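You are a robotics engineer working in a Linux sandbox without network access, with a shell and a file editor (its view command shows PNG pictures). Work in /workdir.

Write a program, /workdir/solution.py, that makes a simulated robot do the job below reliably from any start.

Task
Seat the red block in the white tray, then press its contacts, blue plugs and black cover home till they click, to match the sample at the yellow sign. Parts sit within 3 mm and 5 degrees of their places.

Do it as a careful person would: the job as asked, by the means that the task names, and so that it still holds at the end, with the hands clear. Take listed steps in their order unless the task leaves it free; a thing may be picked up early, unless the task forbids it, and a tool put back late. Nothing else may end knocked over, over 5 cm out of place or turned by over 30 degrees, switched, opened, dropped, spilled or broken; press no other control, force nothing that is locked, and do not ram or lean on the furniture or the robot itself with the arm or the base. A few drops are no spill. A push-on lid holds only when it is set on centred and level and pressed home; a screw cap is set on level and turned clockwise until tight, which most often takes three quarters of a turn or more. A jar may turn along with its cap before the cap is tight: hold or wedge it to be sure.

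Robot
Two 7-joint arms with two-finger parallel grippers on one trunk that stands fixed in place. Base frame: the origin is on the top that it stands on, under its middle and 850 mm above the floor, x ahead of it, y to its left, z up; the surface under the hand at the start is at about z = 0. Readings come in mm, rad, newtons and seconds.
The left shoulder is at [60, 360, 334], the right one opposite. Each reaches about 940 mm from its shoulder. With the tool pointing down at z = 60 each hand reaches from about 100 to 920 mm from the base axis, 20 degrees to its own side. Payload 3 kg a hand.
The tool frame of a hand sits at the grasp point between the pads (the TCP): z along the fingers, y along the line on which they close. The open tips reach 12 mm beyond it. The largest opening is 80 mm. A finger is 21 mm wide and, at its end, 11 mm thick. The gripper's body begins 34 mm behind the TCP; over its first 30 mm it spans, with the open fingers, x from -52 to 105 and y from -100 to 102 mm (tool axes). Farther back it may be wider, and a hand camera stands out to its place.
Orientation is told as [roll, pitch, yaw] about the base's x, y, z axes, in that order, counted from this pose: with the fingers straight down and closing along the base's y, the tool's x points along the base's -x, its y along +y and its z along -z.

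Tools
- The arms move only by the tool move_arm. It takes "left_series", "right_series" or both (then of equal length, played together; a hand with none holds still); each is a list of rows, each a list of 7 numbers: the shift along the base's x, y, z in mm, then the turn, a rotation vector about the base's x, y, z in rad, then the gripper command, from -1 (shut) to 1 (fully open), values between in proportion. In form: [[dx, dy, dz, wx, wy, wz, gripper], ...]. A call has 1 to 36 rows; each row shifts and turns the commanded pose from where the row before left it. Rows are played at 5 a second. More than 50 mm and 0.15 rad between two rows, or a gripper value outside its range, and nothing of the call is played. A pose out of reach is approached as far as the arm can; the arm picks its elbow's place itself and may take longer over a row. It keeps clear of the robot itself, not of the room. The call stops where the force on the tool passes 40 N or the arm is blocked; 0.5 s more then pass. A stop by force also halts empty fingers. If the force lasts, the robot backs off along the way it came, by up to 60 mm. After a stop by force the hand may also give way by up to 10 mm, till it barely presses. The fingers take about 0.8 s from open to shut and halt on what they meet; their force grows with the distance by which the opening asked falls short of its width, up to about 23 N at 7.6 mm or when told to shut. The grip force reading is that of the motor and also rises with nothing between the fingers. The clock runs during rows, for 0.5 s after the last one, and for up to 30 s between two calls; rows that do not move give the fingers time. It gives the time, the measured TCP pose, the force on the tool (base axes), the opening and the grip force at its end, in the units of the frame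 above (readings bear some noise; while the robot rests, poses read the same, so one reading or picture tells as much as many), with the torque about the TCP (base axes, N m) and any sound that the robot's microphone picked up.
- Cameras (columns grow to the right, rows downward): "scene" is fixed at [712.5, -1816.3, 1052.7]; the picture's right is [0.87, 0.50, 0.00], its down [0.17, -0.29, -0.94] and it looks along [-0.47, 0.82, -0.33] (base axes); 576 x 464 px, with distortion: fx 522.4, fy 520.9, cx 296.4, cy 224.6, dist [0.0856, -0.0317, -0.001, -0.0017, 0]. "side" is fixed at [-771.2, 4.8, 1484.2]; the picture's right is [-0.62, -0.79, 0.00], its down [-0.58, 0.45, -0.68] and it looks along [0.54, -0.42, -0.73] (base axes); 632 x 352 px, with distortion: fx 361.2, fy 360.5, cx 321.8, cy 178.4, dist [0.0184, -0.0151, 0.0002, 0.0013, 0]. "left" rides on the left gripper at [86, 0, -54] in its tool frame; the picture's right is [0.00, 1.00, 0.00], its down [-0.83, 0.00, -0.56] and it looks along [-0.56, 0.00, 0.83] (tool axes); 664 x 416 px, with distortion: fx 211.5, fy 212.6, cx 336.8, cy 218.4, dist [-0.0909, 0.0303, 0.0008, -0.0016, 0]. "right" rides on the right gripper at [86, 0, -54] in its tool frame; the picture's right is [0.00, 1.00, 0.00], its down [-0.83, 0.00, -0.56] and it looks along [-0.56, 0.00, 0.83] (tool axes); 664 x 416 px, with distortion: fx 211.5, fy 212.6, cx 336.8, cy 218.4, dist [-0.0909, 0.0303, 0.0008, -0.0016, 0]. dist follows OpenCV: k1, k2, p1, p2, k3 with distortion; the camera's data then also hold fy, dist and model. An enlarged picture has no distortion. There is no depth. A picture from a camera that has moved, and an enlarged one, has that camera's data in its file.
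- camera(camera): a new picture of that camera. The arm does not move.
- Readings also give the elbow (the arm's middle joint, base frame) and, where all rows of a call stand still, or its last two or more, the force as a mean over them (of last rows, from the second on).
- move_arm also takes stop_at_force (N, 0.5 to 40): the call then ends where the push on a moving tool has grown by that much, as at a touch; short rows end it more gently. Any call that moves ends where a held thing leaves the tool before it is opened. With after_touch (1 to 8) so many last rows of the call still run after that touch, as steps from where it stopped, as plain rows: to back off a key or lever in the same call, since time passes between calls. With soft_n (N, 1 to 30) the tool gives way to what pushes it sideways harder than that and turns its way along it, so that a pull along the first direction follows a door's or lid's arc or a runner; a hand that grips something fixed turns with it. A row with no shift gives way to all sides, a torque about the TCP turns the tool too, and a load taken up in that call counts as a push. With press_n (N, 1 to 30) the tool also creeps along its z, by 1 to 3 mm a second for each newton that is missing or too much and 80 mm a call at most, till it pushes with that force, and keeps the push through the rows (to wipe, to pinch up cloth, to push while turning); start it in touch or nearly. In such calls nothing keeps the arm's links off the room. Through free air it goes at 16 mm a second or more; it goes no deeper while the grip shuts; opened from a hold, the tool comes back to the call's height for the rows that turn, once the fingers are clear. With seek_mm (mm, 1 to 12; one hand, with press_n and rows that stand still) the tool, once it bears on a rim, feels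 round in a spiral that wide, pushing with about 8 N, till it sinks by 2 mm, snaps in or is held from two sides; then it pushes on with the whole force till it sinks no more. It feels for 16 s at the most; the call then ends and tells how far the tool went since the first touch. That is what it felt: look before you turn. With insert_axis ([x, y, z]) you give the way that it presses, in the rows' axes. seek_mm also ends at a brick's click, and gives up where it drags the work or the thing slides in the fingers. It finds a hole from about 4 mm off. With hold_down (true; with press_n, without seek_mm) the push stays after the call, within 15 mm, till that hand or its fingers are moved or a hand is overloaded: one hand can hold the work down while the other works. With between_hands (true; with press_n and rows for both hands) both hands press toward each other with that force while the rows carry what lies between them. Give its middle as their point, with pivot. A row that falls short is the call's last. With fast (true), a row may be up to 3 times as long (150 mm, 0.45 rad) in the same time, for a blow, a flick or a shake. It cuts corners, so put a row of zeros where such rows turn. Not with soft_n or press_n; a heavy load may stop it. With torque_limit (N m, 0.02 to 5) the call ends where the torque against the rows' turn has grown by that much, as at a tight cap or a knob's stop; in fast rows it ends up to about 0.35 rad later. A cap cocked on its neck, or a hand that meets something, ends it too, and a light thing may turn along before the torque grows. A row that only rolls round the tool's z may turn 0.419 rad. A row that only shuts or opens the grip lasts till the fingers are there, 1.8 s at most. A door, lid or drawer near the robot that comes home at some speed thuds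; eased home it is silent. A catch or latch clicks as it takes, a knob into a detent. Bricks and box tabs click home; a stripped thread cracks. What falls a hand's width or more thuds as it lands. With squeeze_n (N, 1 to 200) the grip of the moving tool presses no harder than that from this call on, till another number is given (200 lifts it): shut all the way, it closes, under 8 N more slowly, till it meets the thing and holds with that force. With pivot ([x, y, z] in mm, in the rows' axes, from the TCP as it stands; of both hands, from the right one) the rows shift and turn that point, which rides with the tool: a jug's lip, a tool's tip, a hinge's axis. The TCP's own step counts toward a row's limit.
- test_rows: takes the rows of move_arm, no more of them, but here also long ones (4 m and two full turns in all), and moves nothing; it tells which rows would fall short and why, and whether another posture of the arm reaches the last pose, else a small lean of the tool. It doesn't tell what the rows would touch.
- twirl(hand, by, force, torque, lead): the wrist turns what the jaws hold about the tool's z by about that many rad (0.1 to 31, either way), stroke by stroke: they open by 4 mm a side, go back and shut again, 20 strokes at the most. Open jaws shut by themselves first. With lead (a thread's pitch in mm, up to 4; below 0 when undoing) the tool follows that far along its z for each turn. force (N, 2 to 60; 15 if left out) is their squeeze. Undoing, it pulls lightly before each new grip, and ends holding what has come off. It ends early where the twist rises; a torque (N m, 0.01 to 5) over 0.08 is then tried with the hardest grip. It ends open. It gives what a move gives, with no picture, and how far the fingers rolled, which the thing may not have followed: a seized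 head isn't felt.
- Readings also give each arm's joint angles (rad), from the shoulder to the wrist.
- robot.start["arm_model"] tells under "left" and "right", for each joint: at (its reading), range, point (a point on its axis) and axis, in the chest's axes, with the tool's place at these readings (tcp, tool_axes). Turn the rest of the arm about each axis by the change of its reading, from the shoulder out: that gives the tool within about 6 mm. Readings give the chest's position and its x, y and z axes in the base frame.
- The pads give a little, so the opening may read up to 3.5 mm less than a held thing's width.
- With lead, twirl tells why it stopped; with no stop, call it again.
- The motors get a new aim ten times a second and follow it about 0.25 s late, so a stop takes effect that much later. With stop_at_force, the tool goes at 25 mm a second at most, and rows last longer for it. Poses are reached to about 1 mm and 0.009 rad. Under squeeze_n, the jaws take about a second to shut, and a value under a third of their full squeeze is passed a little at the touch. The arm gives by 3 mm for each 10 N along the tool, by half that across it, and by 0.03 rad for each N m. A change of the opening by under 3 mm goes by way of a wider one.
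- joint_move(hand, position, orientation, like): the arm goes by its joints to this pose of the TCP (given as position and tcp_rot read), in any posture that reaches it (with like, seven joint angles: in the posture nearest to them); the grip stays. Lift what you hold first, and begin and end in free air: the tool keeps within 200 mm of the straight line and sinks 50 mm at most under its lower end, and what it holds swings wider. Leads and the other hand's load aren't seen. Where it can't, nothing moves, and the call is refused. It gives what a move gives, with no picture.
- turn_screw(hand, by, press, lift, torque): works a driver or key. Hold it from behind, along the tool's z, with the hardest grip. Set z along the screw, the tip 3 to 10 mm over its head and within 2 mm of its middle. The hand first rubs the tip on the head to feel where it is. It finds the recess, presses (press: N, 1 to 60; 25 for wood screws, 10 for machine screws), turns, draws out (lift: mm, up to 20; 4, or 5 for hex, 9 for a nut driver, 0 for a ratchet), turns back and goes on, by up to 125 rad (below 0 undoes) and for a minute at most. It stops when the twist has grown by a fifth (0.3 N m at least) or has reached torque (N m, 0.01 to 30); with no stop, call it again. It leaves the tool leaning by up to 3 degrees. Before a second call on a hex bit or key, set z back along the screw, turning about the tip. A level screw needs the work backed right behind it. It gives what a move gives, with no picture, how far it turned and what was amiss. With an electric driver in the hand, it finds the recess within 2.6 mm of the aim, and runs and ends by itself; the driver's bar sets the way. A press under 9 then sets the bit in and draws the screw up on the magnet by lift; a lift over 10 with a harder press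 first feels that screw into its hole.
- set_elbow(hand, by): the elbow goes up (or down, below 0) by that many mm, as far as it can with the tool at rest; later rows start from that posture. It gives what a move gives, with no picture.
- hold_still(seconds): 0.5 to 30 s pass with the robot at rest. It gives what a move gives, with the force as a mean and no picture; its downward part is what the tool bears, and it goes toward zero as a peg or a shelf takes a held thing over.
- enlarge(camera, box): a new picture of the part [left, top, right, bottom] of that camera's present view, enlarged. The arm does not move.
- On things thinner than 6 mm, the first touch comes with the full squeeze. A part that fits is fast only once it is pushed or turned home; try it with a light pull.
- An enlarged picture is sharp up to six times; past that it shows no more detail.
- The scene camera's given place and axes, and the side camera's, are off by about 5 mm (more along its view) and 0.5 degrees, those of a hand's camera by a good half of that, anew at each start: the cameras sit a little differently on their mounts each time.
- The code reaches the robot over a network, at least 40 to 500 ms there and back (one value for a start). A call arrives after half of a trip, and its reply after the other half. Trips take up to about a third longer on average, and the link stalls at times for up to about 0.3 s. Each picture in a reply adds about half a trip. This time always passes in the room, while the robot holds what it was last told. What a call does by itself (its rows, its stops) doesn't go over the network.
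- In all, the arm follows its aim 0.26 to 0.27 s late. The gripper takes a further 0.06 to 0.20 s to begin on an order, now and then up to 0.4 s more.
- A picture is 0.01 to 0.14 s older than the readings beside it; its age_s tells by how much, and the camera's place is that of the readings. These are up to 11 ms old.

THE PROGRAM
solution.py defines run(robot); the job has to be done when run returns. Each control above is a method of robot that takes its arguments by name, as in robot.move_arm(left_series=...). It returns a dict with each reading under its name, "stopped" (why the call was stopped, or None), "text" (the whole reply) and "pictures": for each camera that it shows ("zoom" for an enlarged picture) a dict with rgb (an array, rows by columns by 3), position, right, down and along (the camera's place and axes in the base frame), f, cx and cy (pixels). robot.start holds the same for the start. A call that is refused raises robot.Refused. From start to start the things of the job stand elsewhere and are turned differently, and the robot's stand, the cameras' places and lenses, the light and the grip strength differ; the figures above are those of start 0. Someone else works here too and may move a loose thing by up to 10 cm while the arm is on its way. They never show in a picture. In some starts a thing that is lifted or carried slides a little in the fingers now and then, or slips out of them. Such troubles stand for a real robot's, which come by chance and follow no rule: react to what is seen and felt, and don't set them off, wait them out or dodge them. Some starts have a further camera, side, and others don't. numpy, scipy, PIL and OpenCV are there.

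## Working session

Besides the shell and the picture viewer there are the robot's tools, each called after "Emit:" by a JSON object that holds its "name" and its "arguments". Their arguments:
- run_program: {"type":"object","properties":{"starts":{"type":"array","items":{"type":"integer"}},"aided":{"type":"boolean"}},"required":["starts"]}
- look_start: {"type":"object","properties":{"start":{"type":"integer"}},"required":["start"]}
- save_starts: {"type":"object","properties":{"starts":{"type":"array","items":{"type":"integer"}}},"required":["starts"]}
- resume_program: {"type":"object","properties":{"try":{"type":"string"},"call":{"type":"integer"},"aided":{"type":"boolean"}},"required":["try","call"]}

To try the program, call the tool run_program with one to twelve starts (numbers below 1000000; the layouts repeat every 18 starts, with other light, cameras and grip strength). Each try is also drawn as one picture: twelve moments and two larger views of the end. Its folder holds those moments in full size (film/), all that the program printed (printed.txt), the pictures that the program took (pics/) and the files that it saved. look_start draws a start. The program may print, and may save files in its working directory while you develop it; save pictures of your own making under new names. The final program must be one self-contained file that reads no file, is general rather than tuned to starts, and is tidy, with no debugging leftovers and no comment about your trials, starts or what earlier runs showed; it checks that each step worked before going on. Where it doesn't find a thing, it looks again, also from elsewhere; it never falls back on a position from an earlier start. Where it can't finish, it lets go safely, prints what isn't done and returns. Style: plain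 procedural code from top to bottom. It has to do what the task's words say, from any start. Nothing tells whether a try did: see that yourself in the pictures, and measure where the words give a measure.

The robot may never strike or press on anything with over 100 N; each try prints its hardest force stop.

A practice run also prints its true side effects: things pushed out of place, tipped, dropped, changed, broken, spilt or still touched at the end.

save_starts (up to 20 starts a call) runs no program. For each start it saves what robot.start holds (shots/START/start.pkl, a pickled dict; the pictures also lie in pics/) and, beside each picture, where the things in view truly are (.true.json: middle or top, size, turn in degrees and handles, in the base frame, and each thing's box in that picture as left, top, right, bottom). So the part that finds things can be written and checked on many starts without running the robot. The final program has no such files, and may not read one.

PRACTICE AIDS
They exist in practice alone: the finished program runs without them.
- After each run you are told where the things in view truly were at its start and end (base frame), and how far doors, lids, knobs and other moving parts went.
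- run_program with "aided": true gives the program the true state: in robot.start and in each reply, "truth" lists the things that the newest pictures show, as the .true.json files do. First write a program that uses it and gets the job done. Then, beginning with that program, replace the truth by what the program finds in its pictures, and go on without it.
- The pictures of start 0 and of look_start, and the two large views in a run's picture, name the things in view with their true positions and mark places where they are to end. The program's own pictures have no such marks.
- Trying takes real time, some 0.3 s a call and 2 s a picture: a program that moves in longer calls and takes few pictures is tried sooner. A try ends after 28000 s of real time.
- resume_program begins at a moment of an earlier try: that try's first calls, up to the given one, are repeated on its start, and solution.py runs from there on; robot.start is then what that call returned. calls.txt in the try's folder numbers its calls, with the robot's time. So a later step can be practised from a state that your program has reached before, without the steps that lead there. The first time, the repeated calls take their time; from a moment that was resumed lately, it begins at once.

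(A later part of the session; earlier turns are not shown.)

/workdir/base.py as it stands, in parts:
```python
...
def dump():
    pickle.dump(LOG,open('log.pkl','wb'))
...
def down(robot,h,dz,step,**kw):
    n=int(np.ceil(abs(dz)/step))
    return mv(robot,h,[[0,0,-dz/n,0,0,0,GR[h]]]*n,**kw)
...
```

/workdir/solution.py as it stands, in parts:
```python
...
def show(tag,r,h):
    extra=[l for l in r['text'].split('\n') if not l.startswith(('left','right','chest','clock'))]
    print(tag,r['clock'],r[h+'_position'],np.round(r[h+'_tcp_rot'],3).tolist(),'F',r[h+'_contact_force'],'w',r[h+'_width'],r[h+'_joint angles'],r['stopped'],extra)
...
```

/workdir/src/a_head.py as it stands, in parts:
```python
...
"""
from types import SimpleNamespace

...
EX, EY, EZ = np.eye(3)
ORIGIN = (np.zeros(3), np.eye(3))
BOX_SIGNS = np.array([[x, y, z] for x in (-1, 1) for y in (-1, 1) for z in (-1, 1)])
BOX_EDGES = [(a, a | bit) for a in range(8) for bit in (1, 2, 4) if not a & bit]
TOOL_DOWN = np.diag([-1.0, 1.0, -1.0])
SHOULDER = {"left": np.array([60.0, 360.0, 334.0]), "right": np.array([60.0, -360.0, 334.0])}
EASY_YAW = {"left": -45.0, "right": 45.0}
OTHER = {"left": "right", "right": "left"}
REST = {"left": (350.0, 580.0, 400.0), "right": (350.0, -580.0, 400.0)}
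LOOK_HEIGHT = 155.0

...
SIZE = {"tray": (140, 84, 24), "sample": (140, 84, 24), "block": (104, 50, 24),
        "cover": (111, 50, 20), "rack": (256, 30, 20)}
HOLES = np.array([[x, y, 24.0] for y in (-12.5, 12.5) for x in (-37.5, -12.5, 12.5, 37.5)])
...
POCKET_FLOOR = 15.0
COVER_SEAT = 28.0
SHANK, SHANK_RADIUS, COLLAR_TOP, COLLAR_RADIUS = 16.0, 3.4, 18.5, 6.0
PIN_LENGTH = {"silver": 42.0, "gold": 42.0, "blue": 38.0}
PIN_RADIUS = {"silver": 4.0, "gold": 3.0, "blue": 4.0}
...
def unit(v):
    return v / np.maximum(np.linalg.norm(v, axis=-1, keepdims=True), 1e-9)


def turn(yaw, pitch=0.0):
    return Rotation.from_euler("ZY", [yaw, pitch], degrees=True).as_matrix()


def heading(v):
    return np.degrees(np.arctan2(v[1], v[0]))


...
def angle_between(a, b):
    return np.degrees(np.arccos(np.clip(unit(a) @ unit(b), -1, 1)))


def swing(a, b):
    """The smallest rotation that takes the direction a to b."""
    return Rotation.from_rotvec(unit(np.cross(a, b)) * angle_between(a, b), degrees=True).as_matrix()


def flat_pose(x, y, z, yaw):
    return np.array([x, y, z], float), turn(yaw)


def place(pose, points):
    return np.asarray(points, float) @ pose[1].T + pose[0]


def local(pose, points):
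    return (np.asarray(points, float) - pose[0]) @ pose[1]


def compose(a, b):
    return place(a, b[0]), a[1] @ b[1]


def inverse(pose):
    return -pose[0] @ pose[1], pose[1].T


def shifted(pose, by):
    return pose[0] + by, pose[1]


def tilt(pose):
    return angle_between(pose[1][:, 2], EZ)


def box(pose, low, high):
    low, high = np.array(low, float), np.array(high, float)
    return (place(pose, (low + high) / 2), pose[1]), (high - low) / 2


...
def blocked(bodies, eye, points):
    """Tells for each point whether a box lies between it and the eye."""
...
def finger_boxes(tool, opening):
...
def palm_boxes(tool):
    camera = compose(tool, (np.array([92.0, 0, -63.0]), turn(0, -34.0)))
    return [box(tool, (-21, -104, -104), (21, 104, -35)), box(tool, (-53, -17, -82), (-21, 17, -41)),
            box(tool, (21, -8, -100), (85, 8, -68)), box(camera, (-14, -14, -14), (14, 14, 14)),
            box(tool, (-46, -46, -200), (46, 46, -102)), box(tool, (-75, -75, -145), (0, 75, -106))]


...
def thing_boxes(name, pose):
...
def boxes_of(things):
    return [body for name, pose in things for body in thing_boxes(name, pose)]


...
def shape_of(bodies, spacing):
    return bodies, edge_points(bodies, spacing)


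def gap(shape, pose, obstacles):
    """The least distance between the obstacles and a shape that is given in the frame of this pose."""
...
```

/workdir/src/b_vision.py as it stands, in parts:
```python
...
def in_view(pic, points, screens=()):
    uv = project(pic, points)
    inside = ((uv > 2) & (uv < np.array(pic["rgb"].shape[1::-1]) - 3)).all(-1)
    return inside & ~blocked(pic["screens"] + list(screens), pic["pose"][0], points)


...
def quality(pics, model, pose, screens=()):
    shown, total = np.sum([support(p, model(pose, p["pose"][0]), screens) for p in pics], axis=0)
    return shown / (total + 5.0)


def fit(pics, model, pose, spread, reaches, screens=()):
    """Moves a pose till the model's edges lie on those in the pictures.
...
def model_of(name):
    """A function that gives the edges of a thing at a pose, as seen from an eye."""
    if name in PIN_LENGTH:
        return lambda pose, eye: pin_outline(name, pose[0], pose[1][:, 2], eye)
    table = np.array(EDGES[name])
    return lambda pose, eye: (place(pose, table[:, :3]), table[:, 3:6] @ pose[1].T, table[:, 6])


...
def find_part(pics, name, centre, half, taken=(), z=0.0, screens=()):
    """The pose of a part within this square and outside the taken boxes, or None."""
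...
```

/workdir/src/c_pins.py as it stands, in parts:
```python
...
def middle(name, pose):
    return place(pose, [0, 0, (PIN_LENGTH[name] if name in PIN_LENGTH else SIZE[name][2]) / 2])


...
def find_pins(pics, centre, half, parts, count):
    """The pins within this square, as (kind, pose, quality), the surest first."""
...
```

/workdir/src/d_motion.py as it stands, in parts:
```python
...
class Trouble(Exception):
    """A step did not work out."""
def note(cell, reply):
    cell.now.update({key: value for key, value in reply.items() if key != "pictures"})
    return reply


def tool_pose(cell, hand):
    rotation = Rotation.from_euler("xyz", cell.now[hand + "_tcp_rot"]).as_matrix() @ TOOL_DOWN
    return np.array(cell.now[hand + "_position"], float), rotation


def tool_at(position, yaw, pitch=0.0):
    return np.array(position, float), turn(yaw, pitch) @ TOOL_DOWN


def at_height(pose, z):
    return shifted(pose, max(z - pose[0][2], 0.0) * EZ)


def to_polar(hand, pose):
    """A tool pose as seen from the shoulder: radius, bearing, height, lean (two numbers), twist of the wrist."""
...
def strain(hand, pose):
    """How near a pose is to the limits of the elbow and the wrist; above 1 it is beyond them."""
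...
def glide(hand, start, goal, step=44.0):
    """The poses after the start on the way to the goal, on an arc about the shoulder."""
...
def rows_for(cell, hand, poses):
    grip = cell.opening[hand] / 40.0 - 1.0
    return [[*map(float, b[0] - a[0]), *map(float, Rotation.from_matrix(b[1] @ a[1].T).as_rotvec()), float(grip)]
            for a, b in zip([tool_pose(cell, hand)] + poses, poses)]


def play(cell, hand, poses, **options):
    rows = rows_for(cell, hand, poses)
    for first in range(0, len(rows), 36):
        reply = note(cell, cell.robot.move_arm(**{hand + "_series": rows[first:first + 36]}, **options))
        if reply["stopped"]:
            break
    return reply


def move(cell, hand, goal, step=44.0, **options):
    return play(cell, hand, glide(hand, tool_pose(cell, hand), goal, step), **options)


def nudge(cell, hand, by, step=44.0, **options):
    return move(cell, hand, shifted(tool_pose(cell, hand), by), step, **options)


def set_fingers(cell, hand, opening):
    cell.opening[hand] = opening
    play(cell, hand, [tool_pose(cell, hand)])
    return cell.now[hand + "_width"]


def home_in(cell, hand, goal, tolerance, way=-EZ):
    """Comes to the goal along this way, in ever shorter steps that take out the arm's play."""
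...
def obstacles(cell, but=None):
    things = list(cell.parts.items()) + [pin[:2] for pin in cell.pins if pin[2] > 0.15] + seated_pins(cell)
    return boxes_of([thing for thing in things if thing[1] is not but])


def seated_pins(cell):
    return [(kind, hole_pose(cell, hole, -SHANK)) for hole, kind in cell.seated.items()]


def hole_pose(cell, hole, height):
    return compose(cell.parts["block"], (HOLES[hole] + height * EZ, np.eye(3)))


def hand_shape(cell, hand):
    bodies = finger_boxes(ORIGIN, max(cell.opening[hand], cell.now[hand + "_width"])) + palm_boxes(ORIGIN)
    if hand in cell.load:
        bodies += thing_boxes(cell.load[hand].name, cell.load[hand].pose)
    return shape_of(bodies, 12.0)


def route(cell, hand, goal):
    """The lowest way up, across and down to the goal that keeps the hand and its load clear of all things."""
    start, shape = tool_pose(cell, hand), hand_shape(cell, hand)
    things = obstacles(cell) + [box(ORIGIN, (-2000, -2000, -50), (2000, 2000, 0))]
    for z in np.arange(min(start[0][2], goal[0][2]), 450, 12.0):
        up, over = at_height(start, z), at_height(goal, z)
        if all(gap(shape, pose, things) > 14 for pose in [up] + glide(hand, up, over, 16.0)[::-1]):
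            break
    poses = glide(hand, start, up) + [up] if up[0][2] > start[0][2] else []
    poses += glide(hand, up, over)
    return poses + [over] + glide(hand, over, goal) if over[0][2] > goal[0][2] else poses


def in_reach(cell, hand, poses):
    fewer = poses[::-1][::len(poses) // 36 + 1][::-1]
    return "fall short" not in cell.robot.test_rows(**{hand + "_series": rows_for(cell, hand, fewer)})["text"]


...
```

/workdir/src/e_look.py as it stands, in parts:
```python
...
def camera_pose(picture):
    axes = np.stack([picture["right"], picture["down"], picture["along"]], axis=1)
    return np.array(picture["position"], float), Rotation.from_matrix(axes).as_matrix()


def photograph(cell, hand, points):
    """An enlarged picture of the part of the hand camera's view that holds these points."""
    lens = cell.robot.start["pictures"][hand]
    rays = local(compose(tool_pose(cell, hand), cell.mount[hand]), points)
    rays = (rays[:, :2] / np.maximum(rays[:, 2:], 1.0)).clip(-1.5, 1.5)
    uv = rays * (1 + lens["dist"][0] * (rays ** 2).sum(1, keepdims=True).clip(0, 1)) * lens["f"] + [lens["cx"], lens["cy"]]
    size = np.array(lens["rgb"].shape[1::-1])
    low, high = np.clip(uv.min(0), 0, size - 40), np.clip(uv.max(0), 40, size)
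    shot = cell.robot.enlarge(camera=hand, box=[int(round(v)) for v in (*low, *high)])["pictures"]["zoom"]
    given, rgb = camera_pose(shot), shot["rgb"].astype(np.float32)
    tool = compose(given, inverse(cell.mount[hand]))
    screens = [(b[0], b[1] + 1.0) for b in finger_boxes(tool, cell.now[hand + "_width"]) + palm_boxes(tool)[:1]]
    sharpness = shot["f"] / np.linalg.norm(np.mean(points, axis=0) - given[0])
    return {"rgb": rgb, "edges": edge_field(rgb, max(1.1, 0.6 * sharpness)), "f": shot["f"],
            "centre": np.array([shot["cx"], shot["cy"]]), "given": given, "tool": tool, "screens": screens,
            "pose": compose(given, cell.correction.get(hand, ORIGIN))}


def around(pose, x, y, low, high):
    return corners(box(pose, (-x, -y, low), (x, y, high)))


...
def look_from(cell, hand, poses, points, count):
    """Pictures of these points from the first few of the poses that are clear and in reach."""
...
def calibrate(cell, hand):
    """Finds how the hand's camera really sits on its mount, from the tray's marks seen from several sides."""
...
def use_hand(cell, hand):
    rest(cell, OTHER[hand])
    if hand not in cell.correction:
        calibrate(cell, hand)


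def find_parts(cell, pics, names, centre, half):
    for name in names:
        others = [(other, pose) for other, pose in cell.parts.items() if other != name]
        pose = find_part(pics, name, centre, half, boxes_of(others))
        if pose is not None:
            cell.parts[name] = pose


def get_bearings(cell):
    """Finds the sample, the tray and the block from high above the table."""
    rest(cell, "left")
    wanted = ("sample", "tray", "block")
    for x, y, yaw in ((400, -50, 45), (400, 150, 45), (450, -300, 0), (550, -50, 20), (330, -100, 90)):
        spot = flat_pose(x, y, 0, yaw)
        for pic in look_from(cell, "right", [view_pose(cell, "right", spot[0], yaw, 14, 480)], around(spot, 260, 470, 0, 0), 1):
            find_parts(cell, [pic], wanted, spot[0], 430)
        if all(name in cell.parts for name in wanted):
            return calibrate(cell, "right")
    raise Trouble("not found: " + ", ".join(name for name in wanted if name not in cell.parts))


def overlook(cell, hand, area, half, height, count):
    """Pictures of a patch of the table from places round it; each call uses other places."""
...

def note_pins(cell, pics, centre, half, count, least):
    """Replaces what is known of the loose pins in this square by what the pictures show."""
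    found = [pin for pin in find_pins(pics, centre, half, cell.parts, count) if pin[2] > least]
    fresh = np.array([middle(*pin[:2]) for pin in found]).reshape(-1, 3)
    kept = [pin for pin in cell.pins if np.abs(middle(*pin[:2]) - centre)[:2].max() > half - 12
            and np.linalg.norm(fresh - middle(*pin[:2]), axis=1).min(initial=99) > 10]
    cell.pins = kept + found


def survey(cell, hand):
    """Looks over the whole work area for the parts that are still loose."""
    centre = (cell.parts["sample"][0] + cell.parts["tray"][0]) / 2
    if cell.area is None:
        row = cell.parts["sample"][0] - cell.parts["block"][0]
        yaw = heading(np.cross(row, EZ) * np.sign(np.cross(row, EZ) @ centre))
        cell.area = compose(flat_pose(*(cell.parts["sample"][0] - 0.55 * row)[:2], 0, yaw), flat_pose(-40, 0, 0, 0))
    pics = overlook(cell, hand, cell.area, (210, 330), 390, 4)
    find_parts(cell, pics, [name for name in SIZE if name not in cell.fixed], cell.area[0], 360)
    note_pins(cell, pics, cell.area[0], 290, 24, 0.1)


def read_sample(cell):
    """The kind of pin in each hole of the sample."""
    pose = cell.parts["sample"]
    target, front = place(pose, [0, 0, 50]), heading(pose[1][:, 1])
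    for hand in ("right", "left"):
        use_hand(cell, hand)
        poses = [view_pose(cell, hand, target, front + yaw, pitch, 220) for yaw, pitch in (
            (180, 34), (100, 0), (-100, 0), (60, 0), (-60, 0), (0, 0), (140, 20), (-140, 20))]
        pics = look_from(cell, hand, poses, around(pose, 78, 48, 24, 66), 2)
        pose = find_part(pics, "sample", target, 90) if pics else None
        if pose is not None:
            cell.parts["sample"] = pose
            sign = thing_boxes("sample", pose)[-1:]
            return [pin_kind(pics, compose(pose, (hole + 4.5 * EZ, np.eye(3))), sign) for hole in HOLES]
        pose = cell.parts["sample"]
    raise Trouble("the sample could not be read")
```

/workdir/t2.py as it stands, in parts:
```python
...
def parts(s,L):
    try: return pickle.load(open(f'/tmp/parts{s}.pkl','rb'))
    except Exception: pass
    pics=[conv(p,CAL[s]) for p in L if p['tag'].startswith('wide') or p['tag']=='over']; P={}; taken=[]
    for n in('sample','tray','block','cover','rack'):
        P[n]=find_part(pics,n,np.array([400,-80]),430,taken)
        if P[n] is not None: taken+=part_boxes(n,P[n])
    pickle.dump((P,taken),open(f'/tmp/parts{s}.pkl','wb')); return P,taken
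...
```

```bash
cd /workdir && python3 - <<'E'
s=open('src/d_motion.py').read()
s=s.replace('''    cell.now.update({key: value for key, value in reply.items() if key != "pictures"})
''','''    cell.now.update({key: value for key, value in reply.items() if key != "pictures"})
    cell.clicks += reply["text"].count("snap")
''')
s=s.replace('''        if reply["stopped"]:
            break
    return reply
''','''        if hand in cell.load and cell.now[hand + "_width"] < cell.load[hand].width - 2.5:
            cell.lost = tool_pose(cell, hand)[0]
            raise Trouble(f"the {cell.load.pop(hand).name} part slipped out of the fingers")
        if reply["stopped"]:
            break
    return reply
''')
a=s.index('def in_reach')
s=s[:a]+'''def way_to(cell, hand, goal, then=()):
    """The route to the goal, or None unless it and the poses that are to follow are in reach."""
    if max(strain(hand, pose) for pose in (goal, *then)) > 1:
        return None
    poses = route(cell, hand, goal)
    trial = poses + [pose for a, b in zip((goal, *then), then) for pose in glide(hand, a, b)]
    rows = rows_for(cell, hand, trial[::-1][::len(trial) // 36 + 1][::-1])
    return None if "fall short" in cell.robot.test_rows(**{hand + "_series": rows})["text"] else poses


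def travel(cell, hand, goal, then=()):
    """Goes to the goal if it can, and tells whether it did."""
    poses = way_to(cell, hand, goal, then)
    if poses and play(cell, hand, poses)["stopped"]:
        raise Trouble("the arm was stopped on its way")
    return bool(poses) and np.linalg.norm(tool_pose(cell, hand)[0] - goal[0]) < 15


def rest(cell, hand):
    goal = tool_at(REST[hand], heading(REST[hand] - SHOULDER[hand]) + EASY_YAW[hand])
    if np.linalg.norm(tool_pose(cell, hand)[0] - goal[0]) > 40:
        play(cell, hand, route(cell, hand, goal))


def ranked(cell, options, touching):
    """Of the options (cost, hand, tool pose, opening), those with room for the hand, the best first."""
    queue, fingers, palm = [], {}, shape_of(palm_boxes(ORIGIN), 8.0)
    for index, (cost, hand, pose, opening) in enumerate(options):
        effort = max(strain(hand, pose), strain(hand, at_height(pose, LOOK_HEIGHT)))
        turning = abs(to_polar(hand, pose)[5] - to_polar(hand, tool_pose(cell, hand))[5])
        if effort < 1:
            heapq.heappush(queue, (cost + 3 * effort ** 4 + turning / 120 + 3 * (hand != cell.hand), index, False))
    refused = []
    while queue:
        cost, index, measured = heapq.heappop(queue)
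        _, hand, pose, opening = options[index]
        if not measured:
            if opening not in fingers:
                fingers[opening] = shape_of(finger_boxes(ORIGIN, opening), 4.0)
            tips, body = gap(fingers[opening], pose, obstacles(cell, touching)), gap(palm, pose, obstacles(cell) + [TABLE])
            if tips > 0.8 and body > 2.5:
                heapq.heappush(queue, (cost + 0.6 * max(0, 8 - tips) + 0.25 * max(0, 18 - body), index, True))
        elif not any(other == hand and np.abs(pose[1] - rotation).max() < 0.19 for other, rotation in refused):
            yield hand, pose, opening
            refused.append((hand, pose[1]))
'''
s=s.replace('obstacles(cell) + [box(ORIGIN, (-2000, -2000, -50), (2000, 2000, 0))]','obstacles(cell) + [TABLE]')
s=s.replace('''    bodies = finger_boxes(ORIGIN, max(cell.opening[hand], cell.now[hand + "_width"])) + palm_boxes(ORIGIN)
    if hand in cell.load:
        bodies += thing_boxes(cell.load[hand].name, cell.load[hand].pose)
    return shape_of(bodies, 12.0)
''','''    bodies = finger_boxes(ORIGIN, max(cell.opening[hand], cell.now[hand + "_width"])) + palm_boxes(ORIGIN)
    return shape_of(bodies + load_boxes(cell, hand, ORIGIN), 12.0)
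''').replace('def hand_shape','''def load_boxes(cell, hand, tool):
    return thing_boxes(cell.load[hand].name, compose(tool, cell.load[hand].pose)) if hand in cell.load else []


def hand_shape''')
open('src/d_motion.py','w').write(s)
s=open('src/a_head.py').read()
s=s.replace('from types','import heapq\nfrom types').replace('BOX_SIGNS =','TABLE = ((np.array([0.0, 0.0, -25.0]), np.eye(3)), np.array([2000.0, 2000.0, 25.0]))\nBOX_SIGNS =',1)
open('src/a_head.py','w').write(s)

s=open('src/e_look.py').read()
s=s.replace('''    screens = [(b[0], b[1] + 1.0) for b in finger_boxes(tool, cell.now[hand + "_width"]) + palm_boxes(tool)[:1]]
''','''    screens = finger_boxes(tool, cell.now[hand + "_width"]) + palm_boxes(tool)[:1]
''').replace('''"screens": screens,
''','''"screens": screens,
            "load": [(body[0], body[1] + 2.0) for body in load_boxes(cell, hand, tool)],
''').replace('''    rest(cell, OTHER[hand])
''','''    rest(cell, OTHER[hand])
    cell.hand = hand
''')
s=s.replace('''        others = [(other, pose) for other, pose in cell.parts.items() if other != name]
        pose = find_part(pics, name, centre, half, boxes_of(others))
        if pose is not None:
            cell.parts[name] = pose
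''','''        joined = cell.joined and name in ("tray", "block")
        others = [(n, pose) for n, pose in cell.parts.items() if n != name and not (joined and n in ("tray", "block"))]
        if joined and name == "tray":
            continue
        pose = find_part(pics, name, centre, half, boxes_of(others), POCKET_FLOOR * joined)
        if pose is not None:
            note_part(cell, name, pose)
''').replace('def find_parts','''def note_part(cell, name, pose):
    cell.parts[name] = pose
    if name == "block" and cell.joined:
        cell.parts["tray"] = shifted(pose, -POCKET_FLOOR * EZ)


def find_parts''')
a=s.index('def note_pins'); b=s.index('def read_sample')
s=s[:a]+'''def note_pins(cell, pics, centre, half, count, least):
    """Replaces what is known of the loose pins in this square by what the pictures show."""
    found = [(kind, pose, score) for kind, pose, score in find_pins(pics, centre, half, cell.parts, count)
             if score > (0.3 if near_any(middle(kind, pose), cell.empty, 10) else least)]
    fresh = [middle(*pin[:2]) for pin in found]
    cell.pins = found + [pin for pin in cell.pins if np.abs(middle(*pin[:2]) - centre)[:2].max() > half - 12
                         and not near_any(middle(*pin[:2]), fresh, 10)]


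def near_any(point, others, distance):
    return any(np.linalg.norm(point - other) < distance for other in others)


def work_area(cell):
    """A frame in the middle of the table's used part, with y along the row of parts and x away from the robot."""
    row = cell.parts["sample"][0] - cell.parts["block"][0]
    centre, across = cell.parts["block"][0] + 0.45 * row, unit(np.cross(row, EZ))
    across *= np.sign(across @ centre)
    return flat_pose(*(centre - 40 * across)[:2], 0, heading(across))


def survey(cell, hand, closely=False):
    """Looks for the parts and pins anew: where one was lost, else over the whole work area, at once or patch by patch."""
    names = [name for name in SIZE if name != "sample" and name not in [load.name for load in cell.load.values()]]
    if cell.lost is not None:
        patches, cell.lost = [(cell.lost * [1, 1, 0], cell.area[1])], None
    elif closely:
        patches = [compose(cell.area, flat_pose(x, y, 0, 0)) for x in (-120, 120) for y in np.sign(x) * np.array([-230, 0, 230])]
    else:
        pics = overlook(cell, hand, cell.area, (210, 330), 390, 4)
        find_parts(cell, pics, names, cell.area[0], 360)
        return note_pins(cell, pics, cell.area[0], 290, 24, 0.1)
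    for patch in patches:
        pics = overlook(cell, hand, patch, (130, 150), 290, 3)
        if len(pics) > 1:
            find_parts(cell, pics, [name for name in names if name not in cell.parts], patch[0], 190)
            note_pins(cell, pics, patch[0], 135, 14, 0.15)


'''+s[b:]
s=s.replace('''            return calibrate(cell, "right")''','''            cell.area = work_area(cell)
            return calibrate(cell, "right")''')
open('src/e_look.py','w').write(s)
s=open('src/b_vision.py').read()
s=s.replace('blocked(pic["screens"] + list(screens)','blocked(pic["screens"] + pic["load"] + list(screens)')
open('src/b_vision.py','w').write(s)
E
cat > src/f_skills.py <<'E'


# ---------------------------------------------------------------- picking up

def grip_frame(offset, yaw, pitch=0.0):
    return np.array(offset, float), turn(yaw, pitch) @ TOOL_DOWN


def grasps(cell, name, pose):
    """The ways to take a thing, as (cost, hand, tool pose, opening)."""
    options = []
    if name not in PIN_LENGTH:
        for yaw, x, pitch, opening in itertools.product((0, 180), (0, -12, 12, -24, 24), (0, -15, 15), (68, 58)):
            z = (12.5 if name == "block" else 12.0) + tip_depth(pitch)
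            options.append((abs(x) / 8 + abs(pitch) / 4 + (opening < 60), compose(pose, grip_frame((x, 0, z), yaw, pitch)), opening))
    elif tilt(pose) < 45:
        upright = pose if tilt(pose) > 3 else (middle(name, pose) - PIN_LENGTH[name] / 2 * EZ, np.eye(3))
        for yaw, pitch, opening in itertools.product(range(0, 360, 15), range(-36, 37, 12), (22, 14)):
            tool = compose(upright, grip_frame((0, 0, COLLAR_TOP + 2.5 + tip_depth(pitch)), yaw, pitch))
            options.append((abs(pitch) / 8 + 1.5 * (opening < 20), tool, opening))
    else:
        for opening in (24, 16, 11):
            tool = tool_at([*place(pose, [0, 0, 4.0])[:2], 13.3], heading(pose[1][:, 2]))
            options.append((8 - opening / 3, tool, opening))
    return [(cost + later_strain(cell, hand, name, compose(inverse(tool), pose)), hand, tool, opening)
            for cost, tool, opening in options for hand in SHOULDER]


def tip_depth(pitch):
    """How far below the TCP the lowest corner of the fingers lies."""
    return 12.0 * np.cos(np.radians(pitch)) + 10.5 * abs(np.sin(np.radians(pitch)))


def later_strain(cell, hand, name, held):
    """The cost of setting the block into the tray when it is held like this."""
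    if name != "block":
        return 0.0
    effort = strain(hand, compose(shifted(cell.parts["tray"], POCKET_FLOOR * EZ), inverse(held)))
    return 3 * effort ** 4 + 50 * (effort > 0.97)


def choose_grasp(cell, name, pose):
    for hand, tool, opening in ranked(cell, grasps(cell, name, pose), pose):
        use_hand(cell, hand)
        cell.opening[hand] = opening
        if way_to(cell, hand, at_height(tool, LOOK_HEIGHT), [tool]):
            return hand, tool
    raise Trouble("there is no room to take it")


def look_closely(cell, hand, tool, points):
    """Two pictures, the last one from right above the place where the tool is to go down."""
    above = at_height(tool, LOOK_HEIGHT)
    beside = [at_height(shifted(above, side * tool[1][:, 1] + back * tool[1][:, 0] * [1, 1, 0]), LOOK_HEIGHT)
              for side, back in ((90, -20), (-90, -20), (50, -70), (-50, -70), (0, -85), (0, 70))]
    beside[:2] = sorted(beside[:2], key=lambda pose: np.linalg.norm(pose[0] - tool_pose(cell, hand)[0]))
    pics = look_from(cell, hand, beside, points, 1) + look_from(cell, hand, [above], points, 1)
    if len(pics) < 2:
        raise Trouble("it could not be seen from two sides")
    return pics


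def take(cell, name, pose):
    """Grips a thing whose pose has just been measured, and gives the hand that holds it."""
    hand, tool = choose_grasp(cell, name, pose)
    near = shifted(tool, (28 if tool[0][2] > 20 else 50) * EZ)
    if not (travel(cell, hand, at_height(tool, LOOK_HEIGHT - 30)) and travel(cell, hand, near)):
        raise Trouble("the hand did not get there")
    if move(cell, hand, tool, 10.0, stop_at_force=4.0)["stopped"]:
        raise Trouble("the fingers touched something on their way down")
    if name in PIN_LENGTH:
        width = 2 * (PIN_RADIUS[name] if tilt(pose) < 45 else SHANK_RADIUS)
        cell.pins = [pin for pin in cell.pins if pin[1] is not pose]
    else:
        width = SIZE[name][1]
        del cell.parts[name]
    close_on(cell, hand, name, width, compose(inverse(tool), pose), tool)
    return hand


def close_on(cell, hand, name, width, held, source):
    measured = set_fingers(cell, hand, 0.0)
    if not width - 3.5 < measured < width + 1.5:
        set_fingers(cell, hand, min(width + 12, 80))
        cell.lost = source[0]
        raise Trouble("the fingers did not close on it")
    if name in PIN_LENGTH:
        held = held[0], np.stack([np.cross(EY, held[1][:, 2]), EY, held[1][:, 2]], axis=1)
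        held = held[0], Rotation.from_matrix(held[1]).as_matrix()
    cell.load[hand] = SimpleNamespace(name=name, pose=held, width=measured, source=source)


def release(cell, hand):
    width = cell.load.pop(hand).width
    set_fingers(cell, hand, width + 9.0)


def fetch_part(cell, name):
    for round_ in range(6):
        if name not in cell.parts:
            survey(cell, "right" if round_ % 3 < 2 else "left", closely=round_ > 2)
            continue
        expected = cell.parts[name]
        hand, tool = choose_grasp(cell, name, expected)
        pics = look_closely(cell, hand, tool, around(expected, 72, 62, 0, 40))
        del cell.parts[name]
        find_parts(cell, pics, [name], expected[0], 110)
        if name in cell.parts and np.linalg.norm(cell.parts[name][0] - expected[0]) < 15:
            note_pins(cell, pics, expected[0], 62, 8, 0.3)
            return take(cell, name, cell.parts[name])
    raise Trouble("it was not found")


def fetch_pin(cell, kind):
    surveys = 0
    while surveys < 5:
        choice = [pin for pin in cell.pins if pin[0] == kind]
        if not choice or cell.lost is not None:
            surveys += cell.lost is None
            survey(cell, cell.hand, closely=surveys in (2, 4))
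            continue
        expected = max(choice, key=lambda pin: min(pin[2], 0.5) - 0.1 * (tilt(pin[1]) > 45))[1]
        spot = middle(kind, expected)
        cell.pins = [pin for pin in cell.pins if pin[1] is not expected]
        hand, tool = choose_grasp(cell, kind, expected)
        pics = look_closely(cell, hand, tool, around((spot, np.eye(3)), 42, 42, -spot[2], 46 - spot[2]))
        note_pins(cell, pics, spot, 40, 6, 0.3)
        for name, pose, _ in cell.pins:
            if name == kind and np.linalg.norm(middle(kind, pose) - spot) < 15:
                if tilt(pose) < 45:
                    return take(cell, kind, pose)
                return stand_up(cell, kind, pose)
        cell.empty.append(spot)
    raise Trouble("no more of them were found")


def held_pose(cell, hand, pic):
    """Measures how the load lies in the fingers; it can slide and turn only in the plane of the pads."""
    load, pic = cell.load[hand], dict(pic, load=[])
    model, best = model_of(load.name), load.pose
    for shift, angle in ((np.arange(-9, 9.1, 1.5), np.arange(-24, 25, 4)), (np.arange(-1, 1.1, 0.5), np.arange(-2, 3, 1))):
        options = [compose((np.array([x, 0, z]), turn(0, a)), best) for x, z, a in itertools.product(shift, shift, angle)]
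        best = max(options, key=lambda pose: quality([pic], model, compose(pic["tool"], pose)))
    spread = (3, 0.7, 3, 1, 4, 0.01 if load.name in PIN_LENGTH else 1)
    pose = fit([pic], model, compose(pic["tool"], best), spread, (1.2, 0.8, 0.5, 0.4))
    if quality([pic], model, pose) < 0.3:
        raise Trouble("it was not seen well in the fingers")
    load.pose = compose(inverse(pic["tool"]), pose)


def stand_up(cell, kind, pose):
    """One hand takes a lying pin by its shank and offers its head to the other."""
    for hand in SHOULDER:
        if hand not in cell.correction:
            use_hand(cell, hand)
    giver = take(cell, kind, pose)
    taker, side = OTHER[giver], 1 if giver == "right" else -1
    if not travel(cell, giver, tool_at(MEETING, 90 * side, -45)):
        raise Trouble("the hands could not meet")
    pin = compose(tool_pose(cell, giver), cell.load[giver].pose)
    cell.opening[taker] = 22.0

    def grip_pose(back):
        axis = pin[1][:, 2]
        return place(pin, [0, 0, COLLAR_TOP + 14.5 + back]), swing(-tool_at(MEETING, -90 * side, -45)[1][:, 2], axis) @ tool_at(MEETING, -90 * side, -45)[1]

    if not travel(cell, taker, grip_pose(130), [grip_pose(0)]):
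        raise Trouble("the hands could not meet")
    pics = []
    for back, aside in ((70, 50), (45, 0)):
        move(cell, taker, shifted(grip_pose(back), aside * EX))
        pics.append(photograph(cell, taker, around(pin, 25, 25, -5, 50)))
    screens = finger_boxes(tool_pose(cell, giver), cell.load[giver].width)
    pin = fit(pics, model_of(kind), pin, (3, 3, 3, 6, 6, 0.01), (4, 3, 2, 1, 0.7), screens)
    if move(cell, taker, grip_pose(0), 10.0, stop_at_force=4.0)["stopped"]:
        raise Trouble("the hands touched each other")
    close_on(cell, taker, kind, 2 * PIN_RADIUS[kind], compose(inverse(grip_pose(0)), pin), cell.load[giver].source)
    release(cell, giver)
    nudge(cell, giver, -90 * tool_pose(cell, giver)[1][:, 2])
    use_hand(cell, taker)
    return taker


# ---------------------------------------------------------------- assembling

def holder(cell):
    return next(iter(cell.load), None)


def aim(cell, hand, target):
    """The tool pose that brings the load to the target pose."""
    return compose(target, inverse(cell.load[hand].pose))


def refit_base(cell, pic, name):
    """Measures the tray, or the block in it, once more, and tells whether it was where it had been."""
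    screens, model = boxes_of(seated_pins(cell)), model_of(name)
    pose = fit([pic], model, cell.parts[name], (3, 3, 0.2, 0.01, 0.01, 2), (2.5, 1.5, 1, 0.6, 0.5), screens)
    if quality([pic], model, pose, screens) < 0.4:
        return False
    note_part(cell, name, pose)
    return True


def bring_over(cell, hand, base, height, yaws):
    """Carries the block or the cover over its seat, measures both, and gives the pose of the seat."""
    options = [(0.0, hand, aim(cell, hand, compose(cell.parts[base], flat_pose(0, 0, height, yaw))), 58) for yaw in yaws]
    for _, tool, _ in ranked(cell, options, cell.parts[base]):
        back = unit(tool[1][:, 0] * [-1, -1, 0])
        if travel(cell, hand, shifted(at_height(tool, 140), 50 * back), [at_height(tool, 100), tool]):
            break
    else:
        raise Trouble("its seat is out of reach")
    yaw = 180 * (compose(tool, cell.load[hand].pose)[1][:, 0] @ cell.parts[base][1][:, 0] < 0)
    if not refit_base(cell, photograph(cell, hand, around(cell.parts[base], 76, 48, 24, 24)), base):
        survey(cell, hand)
        raise Trouble("the tray was not where it had been")
    seat = compose(cell.parts[base], flat_pose(0, 0, height, yaw))
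    if not travel(cell, hand, aim(cell, hand, shifted(seat, 48 * EZ))):
        raise Trouble("the hand did not get there")
    name = cell.load[hand].name
    held = compose(tool_pose(cell, hand), cell.load[hand].pose)
    held_pose(cell, hand, photograph(cell, hand, around(held, 58, 27, SIZE[name][2], SIZE[name][2])))
    return seat


def sink(cell, hand, target, force):
    """Lowers the load towards the target till it meets this force, and gives the height that is left."""
    depth = tool_pose(cell, hand)[0][2] - aim(cell, hand, target)[0][2]
    nudge(cell, hand, -(depth + 0.5 * force) * EZ, 3.0, stop_at_force=force)
    return tool_pose(cell, hand)[0][2] - aim(cell, hand, target)[0][2]


def seat_block(cell):
    hand = holder(cell) or fetch_part(cell, "block")
    seat = bring_over(cell, hand, "tray", POCKET_FLOOR, [0])
    home_in(cell, hand, aim(cell, hand, shifted(seat, 10.5 * EZ)), 0.5)
    if sink(cell, hand, seat, 8.0) > 3.0:
        raise Trouble("it did not go into the pocket")
    release(cell, hand)
    cell.parts["block"], cell.joined = seat, True
    pics = look_closely(cell, hand, tool_pose(cell, hand), around(seat, 76, 48, 9, 24))
    found = fit(pics, model_of("block"), seat, (3, 3, 3, 3, 3, 3), (3, 2, 1, 0.6))
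    if np.abs(place(found, HOLES) - place(seat, HOLES)).max() > 2.0 or quality(pics, model_of("block"), found) < 0.4:
        cell.joined = False
        raise Trouble("it does not sit flat in the tray")
    note_part(cell, "block", flat_pose(*found[0][:2], seat[0][2], heading(found[1][:, 0])))


def seat_pin(cell, hole, kind):
    hand = holder(cell) or fetch_pin(cell, kind)
    for _ in range(3):
        before = cell.load[hand].pose
        seat = hole_pose(cell, hole, -SHANK - 2.0)
        options = [(0.0, hand, aim(cell, hand, compose(seat, flat_pose(0, 0, 0, yaw))), 16) for yaw in range(0, 360, 15)]
        if not any(travel(cell, hand, shifted(tool, 60 * EZ), [tool]) for _, tool, _ in ranked(cell, options, cell.parts["block"])):
            raise Trouble("its hole is out of reach")
        pin = compose(tool_pose(cell, hand), before)
        pic = photograph(cell, hand, np.r_[around(cell.parts["block"], 54, 27, 24, 24), around(pin, 10, 10, -8, 35)])
        held_pose(cell, hand, pic)
        if not refit_base(cell, pic, "block"):
            survey(cell, hand)
        elif angle_between(before[1][:, 2], cell.load[hand].pose[1][:, 2]) < 8:
            break
    else:
        raise Trouble("it could not be lined up with its hole")
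    pin = compose(tool_pose(cell, hand), cell.load[hand].pose)
    mouth = hole_pose(cell, hole, 0.0)[0], swing(pin[1][:, 2], EZ) @ pin[1]
    home_in(cell, hand, aim(cell, hand, shifted(mouth, 1.5 * EZ)), 0.5)
    if sink(cell, hand, shifted(mouth, -5 * EZ), 3.5) > 1.5:
        raise Trouble("it did not go into its hole")
    clicks = cell.clicks
    sink(cell, hand, shifted(mouth, -(SHANK + 4) * EZ), 16.0)
    release(cell, hand)
    nudge(cell, hand, 40 * EZ)
    cell.seated[hole] = kind
    if cell.clicks == clicks:
        print("no click")


def seat_cover(cell):
    hand = holder(cell) or fetch_part(cell, "cover")
    seat = bring_over(cell, hand, "block", COVER_SEAT - POCKET_FLOOR, [0, 180])
    home_in(cell, hand, aim(cell, hand, shifted(seat, 25 * EZ)), 0.5)
    if sink(cell, hand, shifted(seat, 12 * EZ), 4.0) > 3.0:
        raise Trouble("it did not go over the pins")
    print("left", sink(cell, hand, seat, 8.0), cell.clicks)
    print("left", sink(cell, hand, seat, 25.0), cell.clicks)
    release(cell, hand)
    nudge(cell, hand, 60 * EZ)
    cell.parts["cover"] = seat
    pics = look_closely(cell, hand, tool_pose(cell, hand), around(seat, 76, 48, -4, 37))
    found = fit(pics, model_of("cover"), seat, (3, 3, 3, 3, 3, 3), (3, 2, 1, 0.6), boxes_of(seated_pins(cell)))
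    print("cover", local(seat, found[0]), tilt(found))


def back_off(cell):
    for hand in SHOULDER:
        tool = tool_pose(cell, hand)
        if tool[0][2] < 100:
            move(cell, hand, at_height(tool, 110))


def persist(cell, what, step, *arguments):
    for _ in range(5):
        try:
            return step(cell, *arguments)
        except Trouble as trouble:
            print(f"{what}: {trouble}")
            back_off(cell)
    raise Trouble(what)


def run(robot):
    cell = SimpleNamespace(robot=robot, now={}, clicks=0, opening={"left": 80.0, "right": 80.0}, hand="right", mount={},
                           correction={}, load={}, parts={}, pins=[], seated={}, joined=False, area=None, lost=None,
                           empty=[], surveys=0)
    note(cell, robot.start)
    for hand in SHOULDER:
        cell.mount[hand] = compose(inverse(tool_pose(cell, hand)), camera_pose(robot.start["pictures"][hand]))
    try:
        persist(cell, "finding the work", get_bearings)
        survey(cell, "right")
        pattern = persist(cell, "reading the sample", read_sample)
        persist(cell, "block", seat_block)
        for hole in sorted(range(len(HOLES)), key=lambda hole: pattern[hole] == "blue"):
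            persist(cell, f"{pattern[hole]} pin {hole + 1}", seat_pin, hole, pattern[hole])
        persist(cell, "cover", seat_cover)
    except Trouble as trouble:
        print("not done:", trouble)
    for hand in SHOULDER:
        rest(cell, hand)
E
sed -i 's/^import heapq/import heapq\nimport itertools/; s/^LOOK_HEIGHT = 155.0/MEETING = (460.0, 0.0, 230.0)\nLOOK_HEIGHT = 155.0/' src/a_head.py
cat > dbg.py <<'E'


# ======== development wrappers (not part of the final program)
import pickle, time, traceback
np.set_printoptions(precision=1, suppress=True, linewidth=200)
LOGF = open('trace.txt', 'w'); PICS = []; CELL = []; T0 = time.time()
def fmt(v):
    if isinstance(v, tuple) and len(v) == 2 and isinstance(v[1], np.ndarray) and v[1].shape == (3, 3):
        e = Rotation.from_matrix(v[1] if v[1][2, 2] > 0 else v[1] @ TOOL_DOWN).as_euler('ZYX', degrees=True)
        return '<%s|%s>' % (' '.join('%.1f' % x for x in v[0]), ' '.join('%.1f' % x for x in e))
    if isinstance(v, SimpleNamespace): return '.'
    if isinstance(v, dict): return 'pic%d' % v['id'] if 'id' in v else '{..}'
    if isinstance(v, (list, tuple)): return '[' + ','.join(fmt(x) for x in v[:14]) + ']'
    if isinstance(v, np.ndarray): return str(v) if v.size < 7 else 'arr'
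    if isinstance(v, float): return '%.2f' % v
    return str(v)
def log(*a):
    c = CELL[0].now.get('clock', 0) if CELL else 0
    LOGF.write('%6.1f ' % c + ' '.join(x if isinstance(x, str) else fmt(x) for x in a) + '\n'); LOGF.flush()
def wrap_fn(name, before=None, after=None):
    f = globals()[name]
    def g(*a, **k):
        if before: before(*a, **k)
        r = f(*a, **k)
        if after: after(r, *a, **k)
        return r
    globals()[name] = g
_print = print
def print(*a):
    _print('%.0f' % CELL[0].now.get('clock', 0), *a); log('PRINT', *[str(x) for x in a])
wrap_fn('note', lambda c, r: CELL or CELL.append(c))
def _play(r, c, h, poses, **o):
    t = tool_pose(c, h); extra = [l for l in r['text'].split('\n') if not l.startswith(('left', 'right', 'chest', 'clock'))]
    log('  play', h[0], len(poses), str(o or ''), t, 'err', t[0] - poses[-1][0], 'F', np.array(r[h + '_contact_force']), 'w', r[h + '_width'], str(extra or ''))
wrap_fn('play', None, _play)
def _photo(p, c, h, pts):
    p['id'] = len(PICS); PICS.append({k: (v.astype(np.uint8) if k == 'rgb' else v) for k, v in p.items() if k != 'edges'}); PICS[-1]['sharp'] = p['f'] / np.linalg.norm(np.mean(pts, axis=0) - p['given'][0])
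    PICS[-1]['state'] = dict(parts=dict(c.parts), seated=dict(c.seated), load={k: dict(vars(v)) for k, v in c.load.items()}, hand=h, truth=c.now.get('truth'))
    log('  photo', p['id'], h[0], 'settle', p['tool'][0] - tool_pose(c, h)[0])
wrap_fn('photograph', None, _photo)
wrap_fn('way_to', None, lambda r, c, h, g, then=(): r is None and log('  noway', h[0], g, 'strain', float(max(strain(h, p) for p in (g, *then)))))
wrap_fn('find_part', None, lambda r, pics, n, *a, **k: log(' find_part', pics, n, r, r and float(quality(pics, model_of(n), r))))
wrap_fn('find_pins', None, lambda r, pics, *a: log(' find_pins', pics, ' '.join('%s%s:%.2f' % (k[0], fmt(np.r_[middle(k, p), tilt(p)]), q) for k, p, q in r)))
wrap_fn('calibrate', None, lambda r, c, h: log('calib', h, c.correction[h], c.parts['tray']))
wrap_fn('choose_grasp', None, lambda r, c, n, p: log(' grasp', n, r, c.opening[r[0]]))
wrap_fn('read_sample', None, lambda r, c: log('pattern', r))
wrap_fn('held_pose', lambda c, h, p: log(' held0', c.load[h].pose), lambda r, c, h, p: log(' held', p, c.load[h].pose, float(quality([dict(p, load=[])], model_of(c.load[h].name), compose(p['tool'], c.load[h].pose)))))
wrap_fn('refit_base', None, lambda r, c, p, n: log(' base', p, r, c.parts[n], float(quality([p], model_of(n), c.parts[n], boxes_of(seated_pins(c))))))
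wrap_fn('sink', None, lambda r, *a: log(' sink', float(r)))
for _n in ('seat_block', 'seat_pin', 'seat_cover', 'survey', 'stand_up'):
    wrap_fn(_n, lambda c, *a, _n=_n, **k: log('==', _n, *a, 'real %.0f cpu %.0f' % (time.time() - T0, time.process_time())))
_run = run
def run(robot):
    try: _run(robot)
    finally:
        pickle.dump(PICS, open('pics.pkl', 'wb')); _print('real %.0f cpu %.0f pics %d clicks %d' % (time.time() - T0, time.process_time(), len(PICS), CELL[0].clicks))
E
cat > mk.sh <<'E'
#!/bin/bash
cd /workdir; cat src/*.py > final.py; cat final.py dbg.py > solution.py; python3 -m pyflakes final.py 2>/dev/null; python3 -c "exec(open('final.py').read())"; wc -l final.py
E
chmod +x mk.sh; ./mk.sh
```

```text
1236 final.py
```

Emit:
{"name": "run_program", "arguments": {"starts": [1,3], "aided": true}}

```text
start 1: the program crashed; ended at 140 s after 79 calls; force stops 0; side effects: none; picture: runs/010_start1/film.png
truly, at the start (base frame, mm): white tray middle [491.0, -1.0, 12.0], turned 114.0 degrees; red block middle [571.0, -137.0, 12.0], turned -131.0 degrees; silver contact middle [436.0, -154.0, 21.0], turned -136.0 degrees; gold contact middle [388.0, 56.0, 21.0], turned -79.0 degrees; silver contact middle [283.0, -126.0, 21.0], turned 35.0 degrees; blue plug middle [264.0, 0.0, 19.0], turned -1.0 degrees; silver contact middle [379.0, -122.0, 21.0], turned 56.0 degrees; silver contact middle [310.0, -26.0, 21.0], turned 38.0 degrees; gold contact middle [331.0, 66.0, 21.0], turned -34.0 degrees; black cover middle [332.0, 140.0, 10.0], turned -135.0 degrees; hopper lid middle [539.0, -470.0, 140.0], turned to -0.0 degrees (shut 0.0, open 112.0); backlight button middle [653.0, -455.0, 34.0], slid to -0.0 (shut 0.0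, open 4.0); contact rack middle [357.0, -25.0, 10.0], turned 135.0 degrees
truly, at the end (base frame, mm): white tray middle [491.0, -1.0, 12.0], turned 114.0 degrees; red block middle [540.0, -88.0, 27.0], turned 178.0 degrees; silver contact middle [436.0, -154.0, 21.0], turned -136.0 degrees; gold contact middle [388.0, 56.0, 21.0], turned -79.0 degrees; silver contact middle [283.0, -126.0, 21.0], turned 35.0 degrees; blue plug middle [264.0, 0.0, 19.0], turned -1.0 degrees; blue plug middle [218.0, -68.0, 19.0], turned 19.0 degrees; silver contact middle [379.0, -122.0, 21.0], turned 56.0 degrees; silver contact middle [310.0, -26.0, 21.0], turned 38.0 degrees; gold contact middle [331.0, 66.0, 21.0], turned -34.0 degrees; black cover middle [332.0, 140.0, 10.0], turned -135.0 degrees; contact rack middle [357.0, -25.0, 10.0], turned 135.0 degrees
truly, parts that move: hopper lid turns from 0 (shut) to 112 (open) degrees: -0 at the start, -0 to -0 on the way, -0 at the end; backlight button slides from 0 (shut) to 4 (open) mm: -0 at the start, -0 to -0 on the way, -0 at the end
86 block: the block part slipped out of the fingers
real 216 cpu 64 pics 20 clicks 0
Traceback (most recent call last):
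  File "solution.py", line 1290, in run
    try: _run(robot)
         ~~~~^^^^^^^
  File "solution.py", line 1229, in run
    persist(cell, "block", seat_block)
    ~~~~~~~^^^^^^^^^^^^^^^^^^^^^^^^^^^
  File "solution.py", line 1211, in persist
    return step(cell, *arguments)
  File "solution.py", line 1260, in g
    r = f(*a, **k)
  File "solution.py", line 1139, in seat_block
    hand = holder(cell) or fetch_part(cell, "block")
                           ~~~~~~~~~~^^^^^^^^^^^^^^^
  File "solution.py", line 1005, in fetch_part
    survey(cell, "right" if round_ % 3 < 2 else "left", closely=round_ > 2)
    ~~~~~~^^^^^^^^^^^^^^^^^^^^^^^^^^^^^^^^^^^^^^^^^^^^^^^^^^^^^^^^^^^^^^^^^
  File "solution.py", line 1260, in g
    r = f(*a, **k)
  File "solution.py", line 880, in survey
    find_parts(cell, pics, names, cell.area[0], 360)
    ~~~~~~~~~~^^^^^^^^^^^^^^^^^^^^^^^^^^^^^^^^^^^^^^
  File "solution.py", line 820, in find_parts
    pose = find_part(pics, name, centre, half, boxes_of(others), POCKET_FLOOR * joined)
  File "solution.py", line 1260, in g
    r = f(*a, **k)
  File "solution.py", line 419, in find_part
    for pose in part_guesses(pics, name, centre, half, z):
                ~~~~~~~~~~~~^^^^^^^^^^^^^^^^^^^^^^^^^^^^^
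  File "solution.py", line 385, in part_guesses
    field = ndimage.gaussian_filter(field / np.maximum(views, 1), 1.2)[::2, ::2]
            ~~~~~~~~~~~~~~~~~~~~~~~~~~~~~~~~~~~~~~~~~~~~~~~~~~~~~~~~~~^^^^^^^^^^
IndexError: too many indices for array: array is 0-dimensional, but 2 were indexed

start 3: the program ran to its end; ended at 443 s after 258 calls; force stops 0; side effects: cb silver0 is still touched; picture: runs/010_start3/film.png
truly, at the start (base frame, mm): white tray middle [448.0, 63.0, 12.0], turned 141.0 degrees; red block middle [569.0, -93.0, 12.0], turned 81.0 degrees; silver contact middle [371.0, -142.0, 21.0], turned 174.0 degrees; gold contact middle [504.0, -35.0, 21.0], turned -54.0 degrees; silver contact middle [454.0, -44.0, 21.0], turned -135.0 degrees; blue plug middle [290.0, 56.0, 19.0], turned -87.0 degrees; blue plug middle [333.0, 198.0, 19.0], turned 163.0 degrees; silver contact middle [407.0, -162.0, 21.0], turned 88.0 degrees; silver contact middle [222.0, -30.0, 21.0], turned -116.0 degrees; gold contact middle [373.0, -80.0, 24.0], turned -155.0 degrees; black cover middle [348.0, 129.0, 10.0], turned -135.0 degrees; hopper lid middle [539.0, -470.0, 140.0], turned to -0.0 degrees (shut 0.0, open 112.0); backlight button middle [653.0, -455.0, 34.0], slid to -0.0 (shut 0.0, open 4.0); contact rack middle [397.0, -72.0, 10.0], turned 138.0 degrees
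truly, at the end (base frame, mm): white tray middle [448.0, 63.0, 12.0], turned 141.0 degrees; red block middle [448.0, 63.0, 27.0], turned 141.0 degrees; silver contact middle [350.0, -582.0, 386.0], turned 148.0 degrees; gold contact middle [465.0, 65.0, 44.0], turned -49.0 degrees; silver contact middle [449.0, 46.0, 44.0], turned 141.0 degrees; blue plug middle [290.0, 56.0, 19.0], turned -87.0 degrees; blue plug middle [333.0, 198.0, 19.0], turned 163.0 degrees; silver contact middle [446.0, 81.0, 44.0], turned 95.0 degrees; silver contact middle [485.0, 50.0, 44.0], turned -140.0 degrees; gold contact middle [373.0, -80.0, 24.0], turned -155.0 degrees; black cover middle [348.0, 129.0, 10.0], turned -135.0 degrees; hopper lid middle [539.0, -470.0, 140.0], turned to -0.0 degrees (shut 0.0, open 112.0)
truly, parts that move: hopper lid turns from 0 (shut) to 112 (open) degrees: -0 at the start, -0 to -0 on the way, -0 at the end; backlight button slides from 0 (shut) to 4 (open) mm: -0 at the start, -0 to -0 on the way, -0 at the end
145 silver pin 1: it could not be lined up with its hole
259 silver pin 3: the hand touched something on its way
270 silver pin 3: it did not go into its hole
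332 silver pin 6: it did not go into its hole
343 silver pin 6: it did not go into its hole
373 silver pin 7: there is no room to take it
382 silver pin 7: there is no room to take it
438 silver pin 7: its hole is out of reach
439 silver pin 7: its hole is out of reach
439 silver pin 7: its hole is out of reach
439 not done: silver pin 7
real 686 cpu 153 pics 52 clicks 4
```

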